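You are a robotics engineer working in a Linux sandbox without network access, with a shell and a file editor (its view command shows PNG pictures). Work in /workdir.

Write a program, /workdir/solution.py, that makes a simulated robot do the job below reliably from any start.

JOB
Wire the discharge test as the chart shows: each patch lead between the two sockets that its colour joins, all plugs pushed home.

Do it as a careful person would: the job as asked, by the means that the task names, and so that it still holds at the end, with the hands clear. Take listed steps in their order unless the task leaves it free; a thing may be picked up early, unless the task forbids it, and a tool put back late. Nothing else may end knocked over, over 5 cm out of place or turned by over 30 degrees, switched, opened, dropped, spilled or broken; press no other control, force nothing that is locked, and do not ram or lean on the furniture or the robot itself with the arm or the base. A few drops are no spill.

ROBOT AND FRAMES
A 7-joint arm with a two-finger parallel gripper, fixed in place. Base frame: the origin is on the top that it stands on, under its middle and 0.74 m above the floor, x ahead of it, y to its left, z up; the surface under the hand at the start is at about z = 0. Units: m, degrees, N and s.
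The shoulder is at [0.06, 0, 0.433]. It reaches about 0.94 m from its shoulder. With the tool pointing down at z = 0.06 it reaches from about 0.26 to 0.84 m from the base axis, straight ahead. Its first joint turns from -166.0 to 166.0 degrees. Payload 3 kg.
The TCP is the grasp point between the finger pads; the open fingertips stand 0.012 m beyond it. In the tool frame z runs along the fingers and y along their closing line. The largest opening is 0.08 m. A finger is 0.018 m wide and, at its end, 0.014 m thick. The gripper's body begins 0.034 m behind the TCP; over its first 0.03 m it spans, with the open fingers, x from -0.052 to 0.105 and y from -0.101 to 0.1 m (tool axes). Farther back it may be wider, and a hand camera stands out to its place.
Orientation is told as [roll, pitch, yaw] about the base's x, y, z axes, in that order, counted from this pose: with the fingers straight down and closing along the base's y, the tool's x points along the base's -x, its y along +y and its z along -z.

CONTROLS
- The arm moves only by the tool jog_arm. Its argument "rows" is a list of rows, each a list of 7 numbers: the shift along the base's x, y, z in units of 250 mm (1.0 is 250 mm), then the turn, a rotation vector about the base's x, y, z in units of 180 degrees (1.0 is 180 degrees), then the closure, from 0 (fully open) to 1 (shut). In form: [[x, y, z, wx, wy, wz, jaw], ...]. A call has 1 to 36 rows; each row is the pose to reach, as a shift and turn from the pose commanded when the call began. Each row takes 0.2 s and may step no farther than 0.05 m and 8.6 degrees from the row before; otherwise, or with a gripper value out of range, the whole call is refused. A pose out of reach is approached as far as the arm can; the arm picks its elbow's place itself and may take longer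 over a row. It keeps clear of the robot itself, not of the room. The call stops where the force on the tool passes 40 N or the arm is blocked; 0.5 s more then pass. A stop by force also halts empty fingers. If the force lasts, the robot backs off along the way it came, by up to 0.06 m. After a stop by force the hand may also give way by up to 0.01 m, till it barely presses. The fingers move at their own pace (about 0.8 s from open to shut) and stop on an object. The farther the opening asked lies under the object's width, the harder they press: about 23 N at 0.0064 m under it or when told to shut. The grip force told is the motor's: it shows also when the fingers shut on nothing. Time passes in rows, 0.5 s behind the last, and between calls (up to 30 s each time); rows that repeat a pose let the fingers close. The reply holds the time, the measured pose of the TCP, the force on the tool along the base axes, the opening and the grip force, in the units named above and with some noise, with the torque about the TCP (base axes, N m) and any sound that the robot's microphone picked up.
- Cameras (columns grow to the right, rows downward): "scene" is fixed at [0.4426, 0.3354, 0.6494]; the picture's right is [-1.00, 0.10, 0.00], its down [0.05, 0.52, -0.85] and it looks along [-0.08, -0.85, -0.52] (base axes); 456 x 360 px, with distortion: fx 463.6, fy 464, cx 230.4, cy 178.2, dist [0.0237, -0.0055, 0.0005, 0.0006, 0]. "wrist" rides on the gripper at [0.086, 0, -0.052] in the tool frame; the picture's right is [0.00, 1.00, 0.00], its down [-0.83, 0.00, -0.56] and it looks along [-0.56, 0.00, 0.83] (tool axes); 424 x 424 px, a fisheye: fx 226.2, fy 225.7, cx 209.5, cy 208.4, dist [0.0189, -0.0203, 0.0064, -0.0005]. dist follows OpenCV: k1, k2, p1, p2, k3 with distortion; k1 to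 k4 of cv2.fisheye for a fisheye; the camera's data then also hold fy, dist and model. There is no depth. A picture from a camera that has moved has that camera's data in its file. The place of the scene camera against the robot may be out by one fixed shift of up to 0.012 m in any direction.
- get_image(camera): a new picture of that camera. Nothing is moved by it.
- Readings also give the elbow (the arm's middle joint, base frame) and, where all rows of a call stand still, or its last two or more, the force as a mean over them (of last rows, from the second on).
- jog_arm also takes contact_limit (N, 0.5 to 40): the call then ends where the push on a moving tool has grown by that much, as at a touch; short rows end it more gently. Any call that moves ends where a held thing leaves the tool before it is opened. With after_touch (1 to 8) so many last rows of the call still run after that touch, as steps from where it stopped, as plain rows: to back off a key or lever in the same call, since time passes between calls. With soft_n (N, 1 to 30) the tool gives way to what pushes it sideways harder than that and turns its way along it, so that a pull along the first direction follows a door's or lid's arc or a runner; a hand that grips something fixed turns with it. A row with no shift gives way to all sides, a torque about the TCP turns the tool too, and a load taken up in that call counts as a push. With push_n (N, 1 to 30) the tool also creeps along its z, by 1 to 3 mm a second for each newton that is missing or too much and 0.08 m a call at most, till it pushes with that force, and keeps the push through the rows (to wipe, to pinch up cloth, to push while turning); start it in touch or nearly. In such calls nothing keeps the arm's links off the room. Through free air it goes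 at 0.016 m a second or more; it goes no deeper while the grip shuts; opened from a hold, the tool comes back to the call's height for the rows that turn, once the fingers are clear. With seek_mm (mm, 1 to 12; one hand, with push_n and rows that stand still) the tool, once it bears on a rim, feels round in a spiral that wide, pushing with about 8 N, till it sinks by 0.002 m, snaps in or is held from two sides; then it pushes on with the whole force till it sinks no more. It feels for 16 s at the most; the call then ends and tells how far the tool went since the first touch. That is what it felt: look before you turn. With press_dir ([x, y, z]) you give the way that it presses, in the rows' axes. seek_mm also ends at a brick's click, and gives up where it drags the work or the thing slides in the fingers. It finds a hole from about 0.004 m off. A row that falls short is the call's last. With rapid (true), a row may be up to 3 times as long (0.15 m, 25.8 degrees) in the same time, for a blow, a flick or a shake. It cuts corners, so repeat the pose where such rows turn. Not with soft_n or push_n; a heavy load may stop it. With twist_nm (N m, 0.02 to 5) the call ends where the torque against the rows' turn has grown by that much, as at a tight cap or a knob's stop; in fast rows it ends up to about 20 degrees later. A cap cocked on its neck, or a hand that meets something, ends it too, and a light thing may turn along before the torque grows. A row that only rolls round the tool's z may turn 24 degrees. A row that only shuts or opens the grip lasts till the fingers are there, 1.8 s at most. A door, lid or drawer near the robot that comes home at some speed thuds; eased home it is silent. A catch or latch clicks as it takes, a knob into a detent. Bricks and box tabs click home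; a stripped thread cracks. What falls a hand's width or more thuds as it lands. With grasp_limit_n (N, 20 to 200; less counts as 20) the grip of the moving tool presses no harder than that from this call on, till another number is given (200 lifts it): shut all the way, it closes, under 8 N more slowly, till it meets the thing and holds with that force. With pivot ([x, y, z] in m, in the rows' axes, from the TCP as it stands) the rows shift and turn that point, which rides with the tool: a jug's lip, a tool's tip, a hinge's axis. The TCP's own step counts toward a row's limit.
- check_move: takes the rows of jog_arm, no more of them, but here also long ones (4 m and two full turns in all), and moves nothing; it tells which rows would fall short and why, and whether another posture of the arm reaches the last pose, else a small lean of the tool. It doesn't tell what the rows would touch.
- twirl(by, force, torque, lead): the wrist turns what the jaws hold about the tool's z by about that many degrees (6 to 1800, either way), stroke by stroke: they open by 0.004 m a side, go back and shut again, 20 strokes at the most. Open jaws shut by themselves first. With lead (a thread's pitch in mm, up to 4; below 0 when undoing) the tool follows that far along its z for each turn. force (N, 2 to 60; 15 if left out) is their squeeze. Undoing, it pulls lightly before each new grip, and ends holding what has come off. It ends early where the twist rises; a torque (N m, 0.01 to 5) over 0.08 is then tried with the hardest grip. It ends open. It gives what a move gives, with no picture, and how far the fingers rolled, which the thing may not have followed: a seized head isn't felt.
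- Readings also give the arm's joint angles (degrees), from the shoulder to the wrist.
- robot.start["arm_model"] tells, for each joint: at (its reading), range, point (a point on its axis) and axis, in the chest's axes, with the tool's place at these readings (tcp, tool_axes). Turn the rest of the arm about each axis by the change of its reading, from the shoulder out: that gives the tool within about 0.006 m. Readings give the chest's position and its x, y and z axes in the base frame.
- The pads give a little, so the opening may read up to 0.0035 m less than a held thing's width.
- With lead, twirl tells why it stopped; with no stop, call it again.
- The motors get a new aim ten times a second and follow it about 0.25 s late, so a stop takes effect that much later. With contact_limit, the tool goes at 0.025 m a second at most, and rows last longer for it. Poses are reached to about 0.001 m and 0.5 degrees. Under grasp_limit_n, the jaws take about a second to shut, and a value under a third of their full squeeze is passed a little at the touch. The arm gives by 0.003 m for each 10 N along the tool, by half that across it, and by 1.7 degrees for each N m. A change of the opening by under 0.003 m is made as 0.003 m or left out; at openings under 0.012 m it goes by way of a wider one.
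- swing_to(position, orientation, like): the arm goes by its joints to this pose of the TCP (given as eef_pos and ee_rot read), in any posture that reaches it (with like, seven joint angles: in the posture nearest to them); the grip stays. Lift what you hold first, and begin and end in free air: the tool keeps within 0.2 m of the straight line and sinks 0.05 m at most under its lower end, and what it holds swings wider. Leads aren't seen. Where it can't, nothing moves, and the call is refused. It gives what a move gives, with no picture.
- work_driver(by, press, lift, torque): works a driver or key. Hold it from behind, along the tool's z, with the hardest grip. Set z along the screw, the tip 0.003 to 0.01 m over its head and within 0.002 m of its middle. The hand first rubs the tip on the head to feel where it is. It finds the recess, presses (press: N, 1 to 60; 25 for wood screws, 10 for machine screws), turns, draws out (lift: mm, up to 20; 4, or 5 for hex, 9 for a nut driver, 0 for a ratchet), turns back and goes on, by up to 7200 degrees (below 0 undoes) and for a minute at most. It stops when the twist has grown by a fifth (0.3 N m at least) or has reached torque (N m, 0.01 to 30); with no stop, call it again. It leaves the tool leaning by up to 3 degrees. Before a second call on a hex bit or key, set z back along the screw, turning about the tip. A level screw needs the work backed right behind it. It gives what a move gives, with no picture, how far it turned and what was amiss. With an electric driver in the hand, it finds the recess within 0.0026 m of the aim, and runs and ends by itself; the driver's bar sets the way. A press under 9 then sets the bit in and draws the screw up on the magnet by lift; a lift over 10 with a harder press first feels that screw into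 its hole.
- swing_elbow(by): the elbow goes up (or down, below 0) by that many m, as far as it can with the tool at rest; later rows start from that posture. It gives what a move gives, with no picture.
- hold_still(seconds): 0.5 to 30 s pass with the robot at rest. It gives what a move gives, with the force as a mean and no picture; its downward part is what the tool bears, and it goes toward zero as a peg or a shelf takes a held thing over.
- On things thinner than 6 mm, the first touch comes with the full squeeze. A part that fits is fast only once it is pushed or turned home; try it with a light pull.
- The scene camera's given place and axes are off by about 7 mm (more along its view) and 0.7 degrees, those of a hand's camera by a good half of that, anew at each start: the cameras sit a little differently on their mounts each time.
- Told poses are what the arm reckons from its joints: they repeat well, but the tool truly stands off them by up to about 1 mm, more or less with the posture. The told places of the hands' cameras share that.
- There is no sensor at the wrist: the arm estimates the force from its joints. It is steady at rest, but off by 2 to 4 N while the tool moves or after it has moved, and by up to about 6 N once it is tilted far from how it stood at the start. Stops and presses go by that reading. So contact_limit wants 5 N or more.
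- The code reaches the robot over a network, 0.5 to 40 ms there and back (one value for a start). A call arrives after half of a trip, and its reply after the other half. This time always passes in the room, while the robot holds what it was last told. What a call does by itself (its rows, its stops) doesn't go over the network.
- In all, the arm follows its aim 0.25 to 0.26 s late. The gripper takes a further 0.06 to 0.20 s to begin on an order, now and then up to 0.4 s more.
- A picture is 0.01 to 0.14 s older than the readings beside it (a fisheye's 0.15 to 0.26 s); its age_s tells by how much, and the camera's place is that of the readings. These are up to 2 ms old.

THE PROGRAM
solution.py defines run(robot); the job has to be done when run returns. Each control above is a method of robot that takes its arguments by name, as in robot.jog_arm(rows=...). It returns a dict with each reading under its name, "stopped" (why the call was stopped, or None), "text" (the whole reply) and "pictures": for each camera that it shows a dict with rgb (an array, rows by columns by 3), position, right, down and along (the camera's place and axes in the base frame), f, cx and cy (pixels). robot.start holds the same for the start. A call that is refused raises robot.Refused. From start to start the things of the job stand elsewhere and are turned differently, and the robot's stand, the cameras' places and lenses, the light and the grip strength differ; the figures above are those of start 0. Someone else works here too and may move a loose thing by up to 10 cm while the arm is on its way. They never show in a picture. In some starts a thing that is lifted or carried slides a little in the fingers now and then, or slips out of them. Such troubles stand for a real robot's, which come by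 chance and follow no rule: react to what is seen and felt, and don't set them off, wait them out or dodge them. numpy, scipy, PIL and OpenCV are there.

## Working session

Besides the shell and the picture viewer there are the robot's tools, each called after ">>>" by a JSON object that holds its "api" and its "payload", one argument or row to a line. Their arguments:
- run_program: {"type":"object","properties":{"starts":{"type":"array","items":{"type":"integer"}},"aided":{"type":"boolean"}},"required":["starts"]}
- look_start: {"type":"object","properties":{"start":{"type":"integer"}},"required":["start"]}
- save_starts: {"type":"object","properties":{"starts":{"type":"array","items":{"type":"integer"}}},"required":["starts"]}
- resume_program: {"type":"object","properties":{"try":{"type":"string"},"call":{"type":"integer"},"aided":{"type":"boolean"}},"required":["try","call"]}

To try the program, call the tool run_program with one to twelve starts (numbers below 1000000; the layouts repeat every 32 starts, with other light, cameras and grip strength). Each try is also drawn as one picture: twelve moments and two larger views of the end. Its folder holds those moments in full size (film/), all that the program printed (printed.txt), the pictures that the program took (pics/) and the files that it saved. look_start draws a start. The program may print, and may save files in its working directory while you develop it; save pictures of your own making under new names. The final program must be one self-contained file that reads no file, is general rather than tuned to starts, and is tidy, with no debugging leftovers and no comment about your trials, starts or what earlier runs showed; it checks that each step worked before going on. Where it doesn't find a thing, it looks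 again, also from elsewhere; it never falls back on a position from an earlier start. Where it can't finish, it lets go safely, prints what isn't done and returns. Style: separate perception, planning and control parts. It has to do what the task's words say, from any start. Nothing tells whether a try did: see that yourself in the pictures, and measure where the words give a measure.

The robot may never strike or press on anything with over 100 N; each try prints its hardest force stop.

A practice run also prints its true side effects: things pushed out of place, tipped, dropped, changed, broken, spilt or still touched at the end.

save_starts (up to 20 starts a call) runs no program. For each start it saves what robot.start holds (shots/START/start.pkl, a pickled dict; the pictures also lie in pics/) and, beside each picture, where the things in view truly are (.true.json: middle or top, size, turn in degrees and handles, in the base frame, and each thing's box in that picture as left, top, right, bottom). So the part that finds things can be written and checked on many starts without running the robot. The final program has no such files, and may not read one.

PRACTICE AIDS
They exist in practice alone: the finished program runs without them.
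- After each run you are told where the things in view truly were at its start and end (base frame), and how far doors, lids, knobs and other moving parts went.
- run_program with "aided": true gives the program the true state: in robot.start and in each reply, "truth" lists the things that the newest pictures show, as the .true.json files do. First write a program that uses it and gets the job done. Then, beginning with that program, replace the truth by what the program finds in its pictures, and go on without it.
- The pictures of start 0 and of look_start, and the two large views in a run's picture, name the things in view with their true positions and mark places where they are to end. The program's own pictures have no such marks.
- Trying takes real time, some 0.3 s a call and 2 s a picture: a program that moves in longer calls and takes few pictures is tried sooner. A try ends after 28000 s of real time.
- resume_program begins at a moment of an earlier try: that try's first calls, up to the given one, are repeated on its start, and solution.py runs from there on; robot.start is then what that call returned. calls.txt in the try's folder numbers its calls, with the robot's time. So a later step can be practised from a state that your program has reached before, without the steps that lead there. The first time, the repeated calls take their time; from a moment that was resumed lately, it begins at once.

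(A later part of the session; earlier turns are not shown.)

```bash
cd /workdir; ls; wc -l src/parts/*; cat src/parts/1_geometry.py src/parts/2a_view.py
```

```text
lib.py
mont.py
pics
runs
shots
solution.py
src
start0
t_ba.py
t_cal.py
t_gap.py
t_hand.py
t_plan.py
t_plug.py
t_plugs.py
t_rail.py
v
  165 src/parts/1_geometry.py
  108 src/parts/2a_view.py
   77 src/parts/2b_sockets.py
  111 src/parts/2c_wrist.py
  194 src/parts/2d_plugs.py
  348 src/parts/3a_plan.py
   96 src/parts/4a_arm.py
 1099 total
"""Wires the discharge test as its chart shows.

The program finds the row of boxes, measures their sockets, reads the chart, and then
repeats one cycle till all plugs are home: look over the table, plan one step, do it.

Places are told in the bench frame: its origin lies on the table under the middle of the
boxes' fronts, x points into the sockets, y along the row and z up. Units: m, degrees, N.
"""
import itertools
from dataclasses import dataclass, field, replace

import cv2
import numpy as np
from scipy.ndimage import map_coordinates
from scipy.optimize import least_squares, minimize
from scipy.sparse.csgraph import dijkstra
from scipy.spatial import cKDTree
from scipy.spatial.transform import Rotation

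# ======================================================================================
# Geometry: frames, and the sizes of the things and of the robot
# ======================================================================================

AHEAD, LEFT, UP = np.eye(3)
FINGERS_DOWN = np.diag([-1.0, 1.0, -1.0])
COLOURS = ("red", "yellow", "blue", "black")

BOX_PITCH = 0.125
BOX_HEIGHT = 0.067
SOCKET_HEIGHT = 0.036
SOCKET_OFFSETS = np.array([(1.5 - k // 2) * BOX_PITCH + (0.5 - k % 2) * 0.06 for k in range(8)])
ROW_OF_BOXES = np.array([[0.0, -0.246, 0.0], [0.1, 0.246, BOX_HEIGHT]])
RAIL = np.array([[-0.003, -0.28, 0.0], [0.1, 0.28, 0.006]])
WORK_AREA = np.array([[-0.36, -0.48], [0.12, 0.48]])

PLUG_LENGTH = 0.032
PLUG_WIDTH = 0.013
PIN_LENGTH = 0.02
SLEEVE_LENGTH = 0.009
CORD_WIDTH = 0.0036

FULL_OPENING = 0.08
FINGER_WIDTH = 0.018
FINGER_THICKNESS = 0.014
FINGER_OVERHANG = 0.012
SHOULDER = np.array([0.06, 0.0, 0.433])
ROBOT_PLATE = np.array([[-0.19, -0.135, 0.0], [0.16, 0.215, 0.1]])


def direction(angle):
    """The level unit vector with this heading."""
    return np.array([np.cos(np.radians(angle)), np.sin(np.radians(angle)), 0.0])


def bearing(vector):
    return np.degrees(np.arctan2(vector[..., 1], vector[..., 0]))


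def wrapped(angle, middle=0.0):
    """The same angle, within half a turn of the given middle."""
    return (angle - middle + 180.0) % 360.0 - 180.0 + middle


def turned(vector):
    """The rotation matrix of a rotation vector in degrees."""
    return Rotation.from_rotvec(vector, degrees=True).as_matrix()


def ramp(value, start, end):
    return np.clip((value - start) / (end - start), 0.0, 1.0)


def grid(*axes):
    """All combinations of the values on these axes, one in a row."""
    return np.stack(np.meshgrid(*axes, indexing="ij"), -1).reshape(-1, len(axes))


def distance_to_box(points, box):
    """How far points lie outside a box given by two corners (below 0 inside it)."""
    beyond = np.maximum(box[0] - points, points - box[1])
    return np.linalg.norm(np.maximum(beyond, 0.0), axis=-1) + np.minimum(beyond.max(-1), 0.0)


class Frame:
    """A frame with a level x and y, given by its origin and heading in the base frame."""

    def __init__(self, x=0.0, y=0.0, heading=0.0):
        self.origin = np.array([x, y, 0.0])
        self.heading = heading
        self.axes = turned(heading * UP)

    def to_base(self, points):
        return self.origin + points @ self.axes.T

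    def from_base(self, points):
        return (points - self.origin) @ self.axes


@dataclass(frozen=True)
class Pose:
    """A pose of the tool: turned by yaw from fingers down, then leant about the bench's x and y."""

    position: np.ndarray
    yaw: float = 0.0
    roll: float = 0.0
    pitch: float = 0.0

    @classmethod
    def of(cls, position, axes):
        lean = np.cross(UP, -axes[:, 2])
        sine = np.linalg.norm(lean)
        lean = lean * np.degrees(np.arctan2(sine, -axes[2, 2])) / max(sine, 1e-9)
        return cls(position, bearing(turned(-lean) @ -axes[:, 0]), lean[0], lean[1])

    @property
    def axes(self):
        return turned([self.roll, self.pitch, 0.0]) @ turned(self.yaw * UP) @ FINGERS_DOWN

    def shifted(self, shift):
        return replace(self, position=self.position + shift)

    def at_height(self, z):
        return self.shifted((z - self.position[2]) * UP)


@dataclass(frozen=True)
class Plug:
    """A plug: the middle of its body, the heading of its pin and how far the pin points up."""

    colour: str
    centre: np.ndarray
    heading: float = 0.0
    rise: float = 0.0
    score: float = 0.0

    @property
    def axes(self):
        return turned(self.heading * UP) @ turned(-self.rise * LEFT)

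    def along(self, distance):
        return self.centre + np.multiply.outer(distance, self.axes[:, 0])


@dataclass
class Bench:
    """What is fixed during the job: the bench frame, the sockets and the hand camera's mount."""

    frame: Frame
    sockets: np.ndarray = field(default_factory=lambda: grid([0.0], SOCKET_OFFSETS, [SOCKET_HEIGHT]))
    mount: np.ndarray = field(default_factory=lambda: np.zeros(6))


@dataclass(frozen=True)
class Shot:
    """A picture, with the tool's place and axes in the base frame and the jaws' opening."""

    picture: dict
    tcp: np.ndarray
    tool_axes: np.ndarray
    opening: float


class Setback(Exception):
    """A step did not work as planned; it may be tried again after a new look."""


# ======================================================================================
# Perception
# ======================================================================================


class Camera:
    """A camera's place and lens, in a given frame and with a correction of its mount."""

    def __init__(self, picture, frame=Frame(), mount=np.zeros(6)):
        axes = np.array([picture["right"], picture["down"], picture["along"]])
        self.position = frame.from_base(np.asarray(picture["position"]) + mount[:3] @ axes)
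        self.axes = turned(mount[3:]).T @ axes @ frame.axes
        self.focal = np.array([picture["f"], picture.get("fy", picture["f"])])
        self.middle = np.array([picture["cx"], picture["cy"]])
        self.fisheye = picture.get("model") == "fisheye"
        self.distortion = np.asarray(picture.get("dist", np.zeros(5)))

    def fisheye_radius(self, angle):
        return angle * np.polyval([*self.distortion[3::-1], 1.0], angle ** 2)

    def project(self, points):
        """The column and row at which each point shows."""
        local = (points - self.position) @ self.axes.T
        across, depth = local[..., :2], local[..., 2:]
        if self.fisheye:
            radius = np.maximum(np.linalg.norm(across, axis=-1, keepdims=True), 1e-9)
            flat = across / radius * self.fisheye_radius(np.minimum(np.arctan2(radius, depth), 1.3))
        else:
            k1, k2, _, _, k3 = self.distortion
            flat = across / np.maximum(depth, 1e-3)
            flat = flat * np.polyval([k3, k2, k1, 1.0], np.minimum((flat ** 2).sum(-1, keepdims=True), 1.0))
        return flat * self.focal + self.middle

    def sample(self, image, points):
        """The picture's values at these points (0 outside it), for a 2-D array of points."""
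        pixels = self.project(points).astype(np.float32)
        return cv2.remap(image, pixels[..., 0], pixels[..., 1], cv2.INTER_LINEAR)


def balanced(rgb, usable=True):
    """The picture divided by the colour of its plain grey parts."""
    image = rgb.astype(np.float32) + 4.0
    level = image.mean(2)
    plain = usable & (np.ptp(image, axis=2) < 0.35 * level)
    plain &= level > np.percentile(level[plain], 35)
    return image / np.median(image[plain], axis=0)


# ---- The row of boxes ----------------------------------------------------------------


def box_colour_maps(rgb):
    """How much each pixel looks like the blue, the white, the yellow and the dark box."""
    image = balanced(rgb)
    red, green, blue = np.moveaxis(np.log(image), 2, 0)
    level = np.log(image.mean(2))
    grey = ramp(np.abs(red - blue) + np.abs(red - green), 0.45, 0.25)
    return np.stack([ramp(blue - red, 0.35, 0.7),
                     grey * ramp(level, -0.05, 0.3),
                     ramp(green - blue, 0.5, 1.0) * ramp(red - green, 0.9, 0.6),
                     grey * ramp(level, -0.3, -0.6)])


def row_pattern():
    """Points (x, y, z, box, weight) that should (1) or should not (-1) show a box's colour."""
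    points = []
    for box, across in itertools.product(range(4), np.linspace(-0.048, 0.048, 7)):
        y = (1.5 - box) * BOX_PITCH + across
        for x in np.linspace(0.008, 0.085, 6):
            on_dial = box == 2 and abs(across) < 0.04 and 0.03 < x < 0.08
            points.append((x, y, BOX_HEIGHT, 1 if on_dial else box, 1))
        if box != 1:
            points += [(0.0, y, z, box, 1) for z in (0.012, 0.025, 0.04, 0.055)]
            points += [(x, y, z, box, -1) for x, z in ((-0.015, 0.0), (-0.03, 0.0), (0.11, BOX_HEIGHT))]
    return np.array(points)


def pattern_scores(camera, maps, pattern, places):
    """How well a pattern fits the colour maps at each place (x, y, heading); 1 is best."""
    places = np.atleast_2d(places)
    flat = (pattern[:, 0] + 1j * pattern[:, 1]) * np.exp(1j * np.radians(places[:, 2:]))
    points = np.stack(np.broadcast_arrays(places[:, :1] + flat.real, places[:, 1:2] + flat.imag, pattern[:, 2]), -1)
    pixels = camera.project(points)
    layer = np.broadcast_to(pattern[:, 3], flat.shape)
    values = map_coordinates(maps, [layer, pixels[..., 1], pixels[..., 0]], order=1)
    return values @ pattern[:, 4] / np.maximum(pattern[:, 4], 0).sum()


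def best_place(camera, maps, pattern, places):
    """The place (x, y, heading) near one of the given ones where a pattern fits best, and its score."""
    rough = pattern_scores(camera, maps, pattern[pattern[:, 4] > 0][::11], places)
    places = places[np.argsort(-rough)[:3000]]
    fits = []
    for place in places[np.argsort(-pattern_scores(camera, maps, pattern, places))[:6]]:
        simplex = place + np.vstack([np.zeros(3), np.diag([0.01, 0.01, 3.0])])
        fits.append(minimize(lambda p: -pattern_scores(camera, maps, pattern, p)[0], place, method="Nelder-Mead",
                             options={"initial_simplex": simplex, "xatol": 0.01, "fatol": 1e-3}))
    best = min(fits, key=lambda fit: fit.fun)
    return best.x, -best.fun


def find_row(picture):
    """The bench frame, to a centimetre or two, or None if the picture doesn't show the boxes."""
    places = grid(np.arange(-0.2, 0.9, 0.025), np.arange(-0.8, 0.8, 0.025), np.arange(0.0, 360.0, 8.0))
    place, score = best_place(Camera(picture), box_colour_maps(picture["rgb"]), row_pattern(), places)
    return Frame(*place) if score > 0.5 else None
```

```bash
cd /workdir; cat src/parts/2b_sockets.py src/parts/2c_wrist.py src/parts/2d_plugs.py
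```

```text
# ---- The sockets, and the hand camera's mount -----------------------------------------

PATCH_PIXEL = 1.0 / 3000.0


def find_collar(camera, rgb, guess, reach):
    """The pixel that shows the middle of a socket's collar within reach of the guess, or None."""
    rim = int(0.0125 / PATCH_PIXEL)
    half = rim + int(reach / PATCH_PIXEL)
    steps = np.arange(-half, half + 1) * PATCH_PIXEL
    patch = camera.sample(rgb, guess + steps[:, None, None] * UP + steps[None, :, None] * LEFT).astype(np.float32)
    logs = np.log(patch + 12.0)

    radius = np.hypot(*np.mgrid[-rim:rim + 1, -rim:rim + 1]) * PATCH_PIXEL
    means, spread = [], 0.003
    for inner, outer in ((0.004, 0.0075), (0.0095, 0.012)):
        ring = ((radius > inner) & (radius < outer)).astype(np.float32)
        means.append(cv2.filter2D(logs, -1, ring / ring.sum()))
        spread = spread + (cv2.filter2D(logs ** 2, -1, ring / ring.sum()) - means[-1] ** 2).sum(2)
    contrast = means[0] - means[1]
    scores = ((contrast ** 2).sum(2) / spread)[rim:-rim, rim:-rim]
    if scores.max() < 5.0:
        return None
    row, column = np.array(np.unravel_index(scores.argmax(), scores.shape)) + rim

    collar = cv2.GaussianBlur(patch @ (contrast[row, column] / np.exp(means[1][row, column])), (0, 0), 1.5)
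    angles = np.linspace(0.0, 2.0 * np.pi, 48, endpoint=False)
    spokes = np.column_stack([np.ones_like(angles), np.sin(angles), np.cos(angles)])
    radii = np.arange(0.0057, 0.0116, 0.0001) / PATCH_PIXEL
    for _ in range(2):
        values = map_coordinates(collar, [row + spokes[:, 1:2] * radii, column + spokes[:, 2:] * radii], order=1)
        fall = np.maximum(-np.gradient(values, axis=1), 0.0) ** 3
        edge = fall @ radii / (fall.sum(1) + 1e-12)
        circle = np.linalg.lstsq(spokes, edge, rcond=None)[0]
        row, column = row + circle[1], column + circle[2]
    if np.std(edge - spokes @ circle) * PATCH_PIXEL > 0.0004 or abs(circle[0] * PATCH_PIXEL - 0.0085) > 0.001:
        return None
    return camera.project(guess + PATCH_PIXEL * ((row - half) * UP + (column - half) * LEFT))


def measure_bench(shots, frame):
    """Fits the bench frame, the sockets and the camera's mount to the collars seen in the shots.

    Gives None unless enough collars were seen and they all agree."""
    spread = np.array([0.02, 0.02, 4.0, 0.0005, *[0.0005] * 8, *[0.004] * 3, *[0.6] * 3])

    def bench_of(change):
        change = change * spread
        sockets = np.column_stack([np.zeros(8), SOCKET_OFFSETS + change[4:12], np.full(8, SOCKET_HEIGHT + change[3])])
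        return Bench(Frame(*(frame.origin[:2] + change[:2]), frame.heading + change[2]), sockets, change[12:])

    def misfit(change):
        bench = bench_of(change)
        shown = np.array([Camera(shot.picture, bench.frame, bench.mount).project(bench.sockets) for shot in shots])
        return np.concatenate([(shown[pictures, sockets] - pixels).ravel() / 0.4, change])

    change = np.zeros(len(spread))
    for reach in (0.02, 0.005):
        bench, seen = bench_of(change), []
        for index, shot in enumerate(shots):
            camera = Camera(shot.picture, bench.frame, bench.mount)
            for socket in np.flatnonzero(np.linalg.norm(bench.sockets - camera.position, axis=1) < 0.27):
                pixel = find_collar(camera, shot.picture["rgb"], bench.sockets[socket], reach)
                if pixel is not None:
                    seen.append((index, socket, pixel))
        if len(seen) < 10:
            return None
        pictures, sockets, pixels = map(np.array, zip(*seen))
        for loss in ("soft_l1", "cauchy"):
            change = least_squares(misfit, change, loss=loss, f_scale=2.0).x
    agreeing = np.linalg.norm(misfit(change)[:2 * len(seen)].reshape(-1, 2), axis=1) < 3.0
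    DBG.update(locals())
    if agreeing.sum() < 18 or len(set(sockets[agreeing])) < 6:
        return None
    return bench_of(change)


# ---- Pictures of the hand camera -------------------------------------------------------


def disc(width):
    size = 2 * int(width / 2) + 1
    return cv2.getStructuringElement(cv2.MORPH_ELLIPSE, (size, size))


def rays_hit_box(origin, rays, box):
    with np.errstate(divide="ignore", invalid="ignore"):
        first, second = (box[0] - origin) / rays, (box[1] - origin) / rays
    return np.maximum(np.minimum(first, second).max(-1), 0.0) < np.maximum(first, second).min(-1)


class View(Camera):
    """A picture of the hand camera, with what each pixel may show and the leads' colours in it."""

    def __init__(self, shot, bench):
        super().__init__(shot.picture, bench.frame, bench.mount)
        self.rgb = shot.picture["rgb"]
        rays, off_axis = self.pixel_rays()
        self.clear = (off_axis < 1.08) & ~self.shows_hand(rays, shot, bench.frame)
        self.table = self.clear & self.shows_table(rays, bench.frame)
        self.colours = self.lead_colours()

    def pixels_for(self, size):
        """How many pixels a thing of this size spans on the table below the camera."""
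        return size * self.focal[0] / max(self.position[2], 0.12)

    def on_table(self, colour):
        """A colour's map for things on the table; a gleam on a black plug is filled in."""
        seen = self.colours[colour] * self.table
        if colour != "black":
            return seen
        return np.maximum(seen, cv2.morphologyEx(seen, cv2.MORPH_CLOSE, disc(self.pixels_for(0.011)), borderValue=0))

    def pixel_rays(self):
        rows, columns = np.indices(self.rgb.shape[:2])
        flat = (np.dstack([columns, rows]) - self.middle) / self.focal
        radius = np.maximum(np.linalg.norm(flat, axis=2, keepdims=True), 1e-9)
        angles = np.linspace(0.0, 1.4, 200)
        angle = np.interp(radius, self.fisheye_radius(angles), angles)
        return np.dstack([flat / radius * np.sin(angle), np.cos(angle)]) @ self.axes, angle[..., 0]

    def shows_hand(self, rays, shot, frame):
        origin = (frame.to_base(self.position) - shot.tcp) @ shot.tool_axes
        rays = rays @ frame.axes.T @ shot.tool_axes
        inner = shot.opening / 2
        parts = [np.array([[-0.05, -1.0, -0.1], [0.02, 1.0, -0.027]])]
        for low, high in (([-0.011, inner - 0.001, -0.014], [0.011, inner + 0.017, 0.0135]),
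                          ([-0.013, inner + 0.002, -0.034], [0.013, inner + 0.034, -0.002])):
            parts += [np.array([low, high]), np.array([low, high]) * [1, -1, 1]]
        return np.any([rays_hit_box(origin, rays, part) for part in parts], axis=0)

    def shows_table(self, rays, frame):
        spots = self.position[:2] + rays[..., :2] * self.position[2] / np.maximum(-rays[..., 2:], 1e-6)
        hidden = rays_hit_box(frame.to_base(self.position), rays @ frame.axes.T, ROBOT_PLATE + [[0, 0, 0.05], [0, 0, 0]])
        for box in (ROW_OF_BOXES, RAIL):
            hidden |= rays_hit_box(self.position, rays, box + [[-0.002], [0.002]])
        return (distance_to_box(spots, WORK_AREA) < 0.0) & ~hidden

    def lead_colours(self):
        """For each lead's colour, how much each pixel looks like it (0 to 1)."""
        image = balanced(self.rgb, self.table if self.table.mean() > 0.1 else self.clear)
        image = cv2.GaussianBlur(image, (0, 0), 0.5)
        red, green, blue = np.moveaxis(image, 2, 0)
        level = image.mean(2)
        floor = np.maximum(image.max(2), 0.25)
        maps = {"red": ramp((red - 1.35 * np.maximum(green, blue)) / floor, 0.0, 0.5),
                "yellow": ramp((np.minimum(red, 1.3 * green) - blue) / floor, 0.2, 0.75) * ramp(green / red, 0.5, 0.62),
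                "blue": ramp((blue - np.maximum(red, green)) / floor, 0.12, 0.5)}
        coloured = cv2.dilate(np.max(list(maps.values()), axis=0), disc(self.pixels_for(0.005)))
        light = cv2.morphologyEx(cv2.medianBlur(level, 5), cv2.MORPH_CLOSE, np.ones((61, 61), np.uint8))
        maps["black"] = ramp(level / np.minimum(light, 1.1), 0.75, 0.45) * ramp(coloured, 0.6, 0.3)
        return maps


# ---- The chart -------------------------------------------------------------------------

CHART_UP = np.array([np.sin(np.radians(28.5)), 0.0, np.cos(np.radians(28.5))])
CHART_PITCH = 0.0987
CHART_TERMINALS = np.array([(1.5 - k // 2) * CHART_PITCH + (0.5 - k % 2) * 0.0455 for k in range(8)])


def chart_pattern():
    """Points inside (1) and just outside (-1) the chart's drawings of the coloured boxes."""
    points = []
    for box in (0, 2, 3):
        for across, up in grid(np.linspace(-0.048, 0.048, 13), np.linspace(0.162, 0.259, 13)):
            inside = abs(across) < 0.043 and 0.167 < up < 0.254
            points.append((*(up * CHART_UP + ((1.5 - box) * CHART_PITCH + across) * LEFT), box, 1 if inside else -1))
    return np.array(points)


def read_chart(view):
    """For each colour the two sockets that the chart joins with it, or None if it can't be read."""
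    places = grid(np.arange(0.05, 0.35, 0.015), np.arange(-0.3, 0.3, 0.015), np.arange(-30.0, 31.0, 5.0))
    place, score = best_place(view, box_colour_maps(view.rgb) * view.clear, chart_pattern(), places)
    across, up = np.linspace(-0.01, 0.01, 21), np.linspace(0.15, 0.16, 6)
    wiring = {colour: [] for colour in COLOURS}
    for socket, terminal in enumerate(CHART_TERMINALS):
        points = Frame(*place).to_base((terminal + across)[:, None, None] * LEFT + up[:, None] * CHART_UP)
        match = {colour: view.sample(view.colours[colour] * view.clear, points).mean(1).max() for colour in COLOURS}
        colour = max(match, key=match.get)
        DBG.setdefault('m',[]).append(np.round(sorted(match.values())[-2:],1).tolist())
        if match[colour] > 0.4:
            wiring[colour].append(socket)
    DBG.update(locals())
    return wiring if score > 0.35 and all(len(pair) == 2 for pair in wiring.values()) else None


# ---- Plugs and cords -------------------------------------------------------------------


def plug_parts():
    """The corners of a plug's convex parts in its own axes: body, sleeve and the cord's start."""
    def tube(*rings):
        return np.array([(x, *(width / 2 * direction(angle)[:2])) for x, width in rings for angle in range(0, 360, 30)])

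    back, side = -PLUG_LENGTH / 2, PLUG_WIDTH / 2
    return [grid([back, -back], [-side, side], [-side, side]),
            tube((back, 0.0095), (back - SLEEVE_LENGTH, 0.0055)),
            tube((back - SLEEVE_LENGTH, CORD_WIDTH), (back - SLEEVE_LENGTH - 0.008, CORD_WIDTH))]


PLUG_PARTS = plug_parts()


def outline_distance(view, plug, pixels):
    """How many pixels each of these lies outside the plug's outline (below 0 inside it)."""
    distances, axes = [], plug.axes
    for part in PLUG_PARTS:
        corners = view.project(plug.centre + part @ axes.T)
        hull = corners[cv2.convexHull(corners.astype(np.float32), returnPoints=False).ravel()]
        normals = (np.roll(hull, -1, axis=0) - hull) @ np.array([[0.0, -1.0], [1.0, 0.0]])
        normals /= np.linalg.norm(normals, axis=1, keepdims=True) + 1e-9
        distances.append((pixels @ normals.T - (hull * normals).sum(1)).max(1))
    return np.min(distances, axis=0)


def pixels_round(view, plug, margin):
    """The pixels on a plug and within a margin (m) round it."""
    reach = max(3.0, margin * view.focal[0] / np.linalg.norm(plug.centre - view.position))
    corners = view.project(plug.centre + np.vstack(PLUG_PARTS[:2]) @ plug.axes.T)
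    size = np.array(view.rgb.shape[1::-1])
    low, high = np.clip([corners.min(0) - reach, corners.max(0) + reach], 0, size).astype(int)
    pixels = grid(np.arange(low[0], high[0]), np.arange(low[1], high[1]))
    return pixels[outline_distance(view, plug, pixels) < reach]


def fit_plug(plug, evidence, spread):
    """Fits a plug's outline to pictures, and scores the fit (1 is best, 0 if too little shows).

    evidence holds (view, how much each pixel has the plug's colour, which pixels count).
    spread tells how far the plug may be from the guess: along its pin, across it, in height,
    in heading and in rise; a 0 keeps that figure."""
    spread = np.array([*spread, 0.7])
    free, guess = spread > 0, plug

    def changed(values):
        change = np.zeros(6)
        change[free] = values * spread[free]
        centre = guess.centre + turned(guess.heading * UP) @ change[:3]
        return Plug(guess.colour, centre, guess.heading + change[3], guess.rise + change[4]), change[5]

    def misfit(values):
        candidate, swell = changed(values)
        errors = [(0.5 - 0.5 * np.tanh(outline_distance(view, candidate, pixels) - swell) - seen) * weight
                  for view, pixels, seen, weight in patches]
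        return np.concatenate([*errors, values])

    values = np.zeros(free.sum())
    for margin in (0.006, 0.004):
        patches = []
        for view, colour, counts in evidence:
            pixels = pixels_round(view, plug, margin)
            counted = pixels[counts[pixels[:, 1], pixels[:, 0]]]
            if len(counted) > max(60, 0.4 * len(pixels)):
                patches.append((view, counted, colour[counted[:, 1], counted[:, 0]], 8.0 / len(pixels) ** 0.25))
        if not patches:
            return replace(plug, score=0.0)
        values = least_squares(misfit, values, max_nfev=15, xtol=1e-3, ftol=1e-3).x
        plug, swell = changed(values)

    scores = []
    for view, pixels, seen, _ in patches:
        distance = outline_distance(view, plug, pixels) - swell
        inside, outside = seen[distance < -1.0], seen[distance > 1.0]
        scores.append(inside.mean() - outside.mean() if min(len(inside), len(outside)) > 10 else 0.0)
    DBG['swell']=swell
    return replace(plug, score=float(np.mean(sorted(scores)[-2:])))


class Cord:
    """The points of a cord, each with its heading and with the way along the cord from a plug."""

    def __init__(self, points, start):
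        tree = cKDTree(points)
        points = np.array([points[near].mean(0) for near in tree.query_ball_point(points, 0.005)]).reshape(-1, 2)
        self.points = np.vstack([start[:2], np.unique(np.round(points / 0.003), axis=0) * 0.003])
        offsets = (self.points[:, None] - self.points) @ [1, 1j]
        gaps = np.abs(offsets)
        _, self.previous = dijkstra(gaps + 6.0 * np.maximum(gaps - 0.012, 0.0), indices=0, return_predecessors=True)
        self.lengths = np.array([np.linalg.norm(np.diff(self.way(index), axis=0), axis=1).sum() for index in range(len(gaps))])
        near = gaps < 0.014
        spread = (near * offsets ** 2).sum(1)
        self.headings = np.degrees(np.angle(spread)) / 2
        straight = np.abs(spread) > 0.8 * (near * gaps ** 2).sum(1)
        self.is_plain = straight & (near.sum(1) >= 7) & (np.abs((near * offsets).sum(1)) < 0.003 * near.sum(1))

    def way(self, index):
        indices = [index]
        while indices[-1] > 0:
            indices.append(self.previous[indices[-1]])
        return self.points[indices]

    def course(self, index):
        """Evenly spaced points from this one back to the plug."""
        way = self.way(index)
        gone = np.append(0.0, np.cumsum(np.linalg.norm(np.diff(way, axis=0), axis=1)))
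        marks = np.linspace(0.0, gone[-1], 2 + int(gone[-1] / 0.045))
        return np.column_stack([np.interp(marks, gone, coordinate) for coordinate in way.T])


class TableMap:
    """The table from above, pieced together from views: where each lead's colour shows."""

    CELL = 0.0015

    def __init__(self, views, seated=()):
        self.views = views
        self.x, self.y = (np.arange(low, high, self.CELL) for low, high in WORK_AREA.T)
        points = grid(self.x, self.y, [0.004]).reshape(len(self.x), len(self.y), 3)
        self.points = points[..., :2]
        usable = [view.table & ~self.pixels_of(view, seated) for view in views]
        steepness = np.array([(view.sample(mask.astype(np.float32), points) > 0.99) * view.position[2]
                              / np.linalg.norm(points - view.position, axis=2) for view, mask in zip(views, usable)])
        self.seen = steepness.max(0) > 0.4
        self.evidence, self.colours = {}, {}
        for colour in COLOURS:
            images = [view.on_table(colour) for view in views]
            layers = np.array([view.sample(image, points) for view, image in zip(views, images)])
            self.colours[colour] = np.take_along_axis(layers, steepness.argmax(0)[None], 0)[0] * self.seen
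            self.evidence[colour] = [(view, image, mask & ~self.covered(view, colour))
                                     for view, image, mask in zip(views, images, usable)]

    @staticmethod
    def pixels_of(view, plugs):
        mask = np.zeros(view.table.shape, bool)
        for plug in plugs:
            pixels = pixels_round(view, plug, 0.003)
            mask[pixels[:, 1], pixels[:, 0]] = True
        return mask

    @staticmethod
    def covered(view, colour):
        """The pixels that show another coloured lead, which may hide one of this colour."""
        return np.any([view.colours[other] > 0.4 for other in COLOURS if other not in (colour, "black")], axis=0)

    def value(self, layer, points):
        cells = (points[..., :2] - WORK_AREA[0]) / self.CELL
        return map_coordinates(layer, [cells[..., 0], cells[..., 1]], order=1)

    def cord_points(self, colours):
        return self.points[np.any([self.colours[colour] > 0.5 for colour in colours], axis=0)]

    def trace_cord(self, plug):
        return Cord(self.cord_points([plug.colour]), plug.centre)

    def plug_guesses(self, colour):
        """Places and headings, best first, at which the map shows something like a plug."""
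        layer = self.colours[colour]
        kernel = disc(0.011 / self.CELL).astype(np.float32)
        spots = self.points[::2, ::2][cv2.filter2D(layer, -1, kernel / kernel.sum())[::2, ::2] > 0.6]
        headings = np.arange(-180.0, 180.0, 12.0)

        def values(along, across):
            offsets = (grid(along, across) @ [1, 1j]) * np.exp(1j * np.radians(headings))[:, None]
            return self.value(layer, spots[:, None, None] + np.dstack([offsets.real, offsets.imag]))

        scores = (values(np.linspace(-0.014, 0.014, 6), [-0.004, 0.0, 0.004]).mean(2)
                  - values(np.linspace(-0.02, 0.024, 7), [-0.012, 0.012]).mean(2)
                  - 0.3 * values([0.022, 0.026], [-0.004, 0.0, 0.004]).mean(2)
                  + 0.2 * values([-0.022, -0.027], [-0.002, 0.0, 0.002]).max(2)
                  + 0.2 * values([-0.045], np.linspace(-0.015, 0.015, 13)).max(2)
                  - 0.2 * values([0.045], np.linspace(-0.012, 0.012, 11)).max(2))
        guesses = []
        while len(guesses) < 4 and scores.size and scores.max() > 0.7:
            spot, heading = np.unravel_index(scores.argmax(), scores.shape)
            guesses.append(Plug(colour, np.append(spots[spot], PLUG_WIDTH / 2), headings[heading]))
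            scores[np.linalg.norm(spots - spots[spot], axis=1) < 0.012] = 0.0
        return guesses

    def loose_plugs(self, colour):
        """The plugs of this colour that lie on the table, the surest first."""
        fits = [fit_plug(guess, self.evidence[colour], (0.006, 0.006, 0.002, 15.0, 2.5))
                for guess in self.plug_guesses(colour)]
        plugs = []
        for fit in sorted(fits, key=lambda plug: -plug.score):
            if fit.score > 0.6 and all(np.linalg.norm(fit.centre - plug.centre) > 0.0125 for plug in plugs):
                plugs.append(fit)
        DBG['fits']=fits
        return plugs
```

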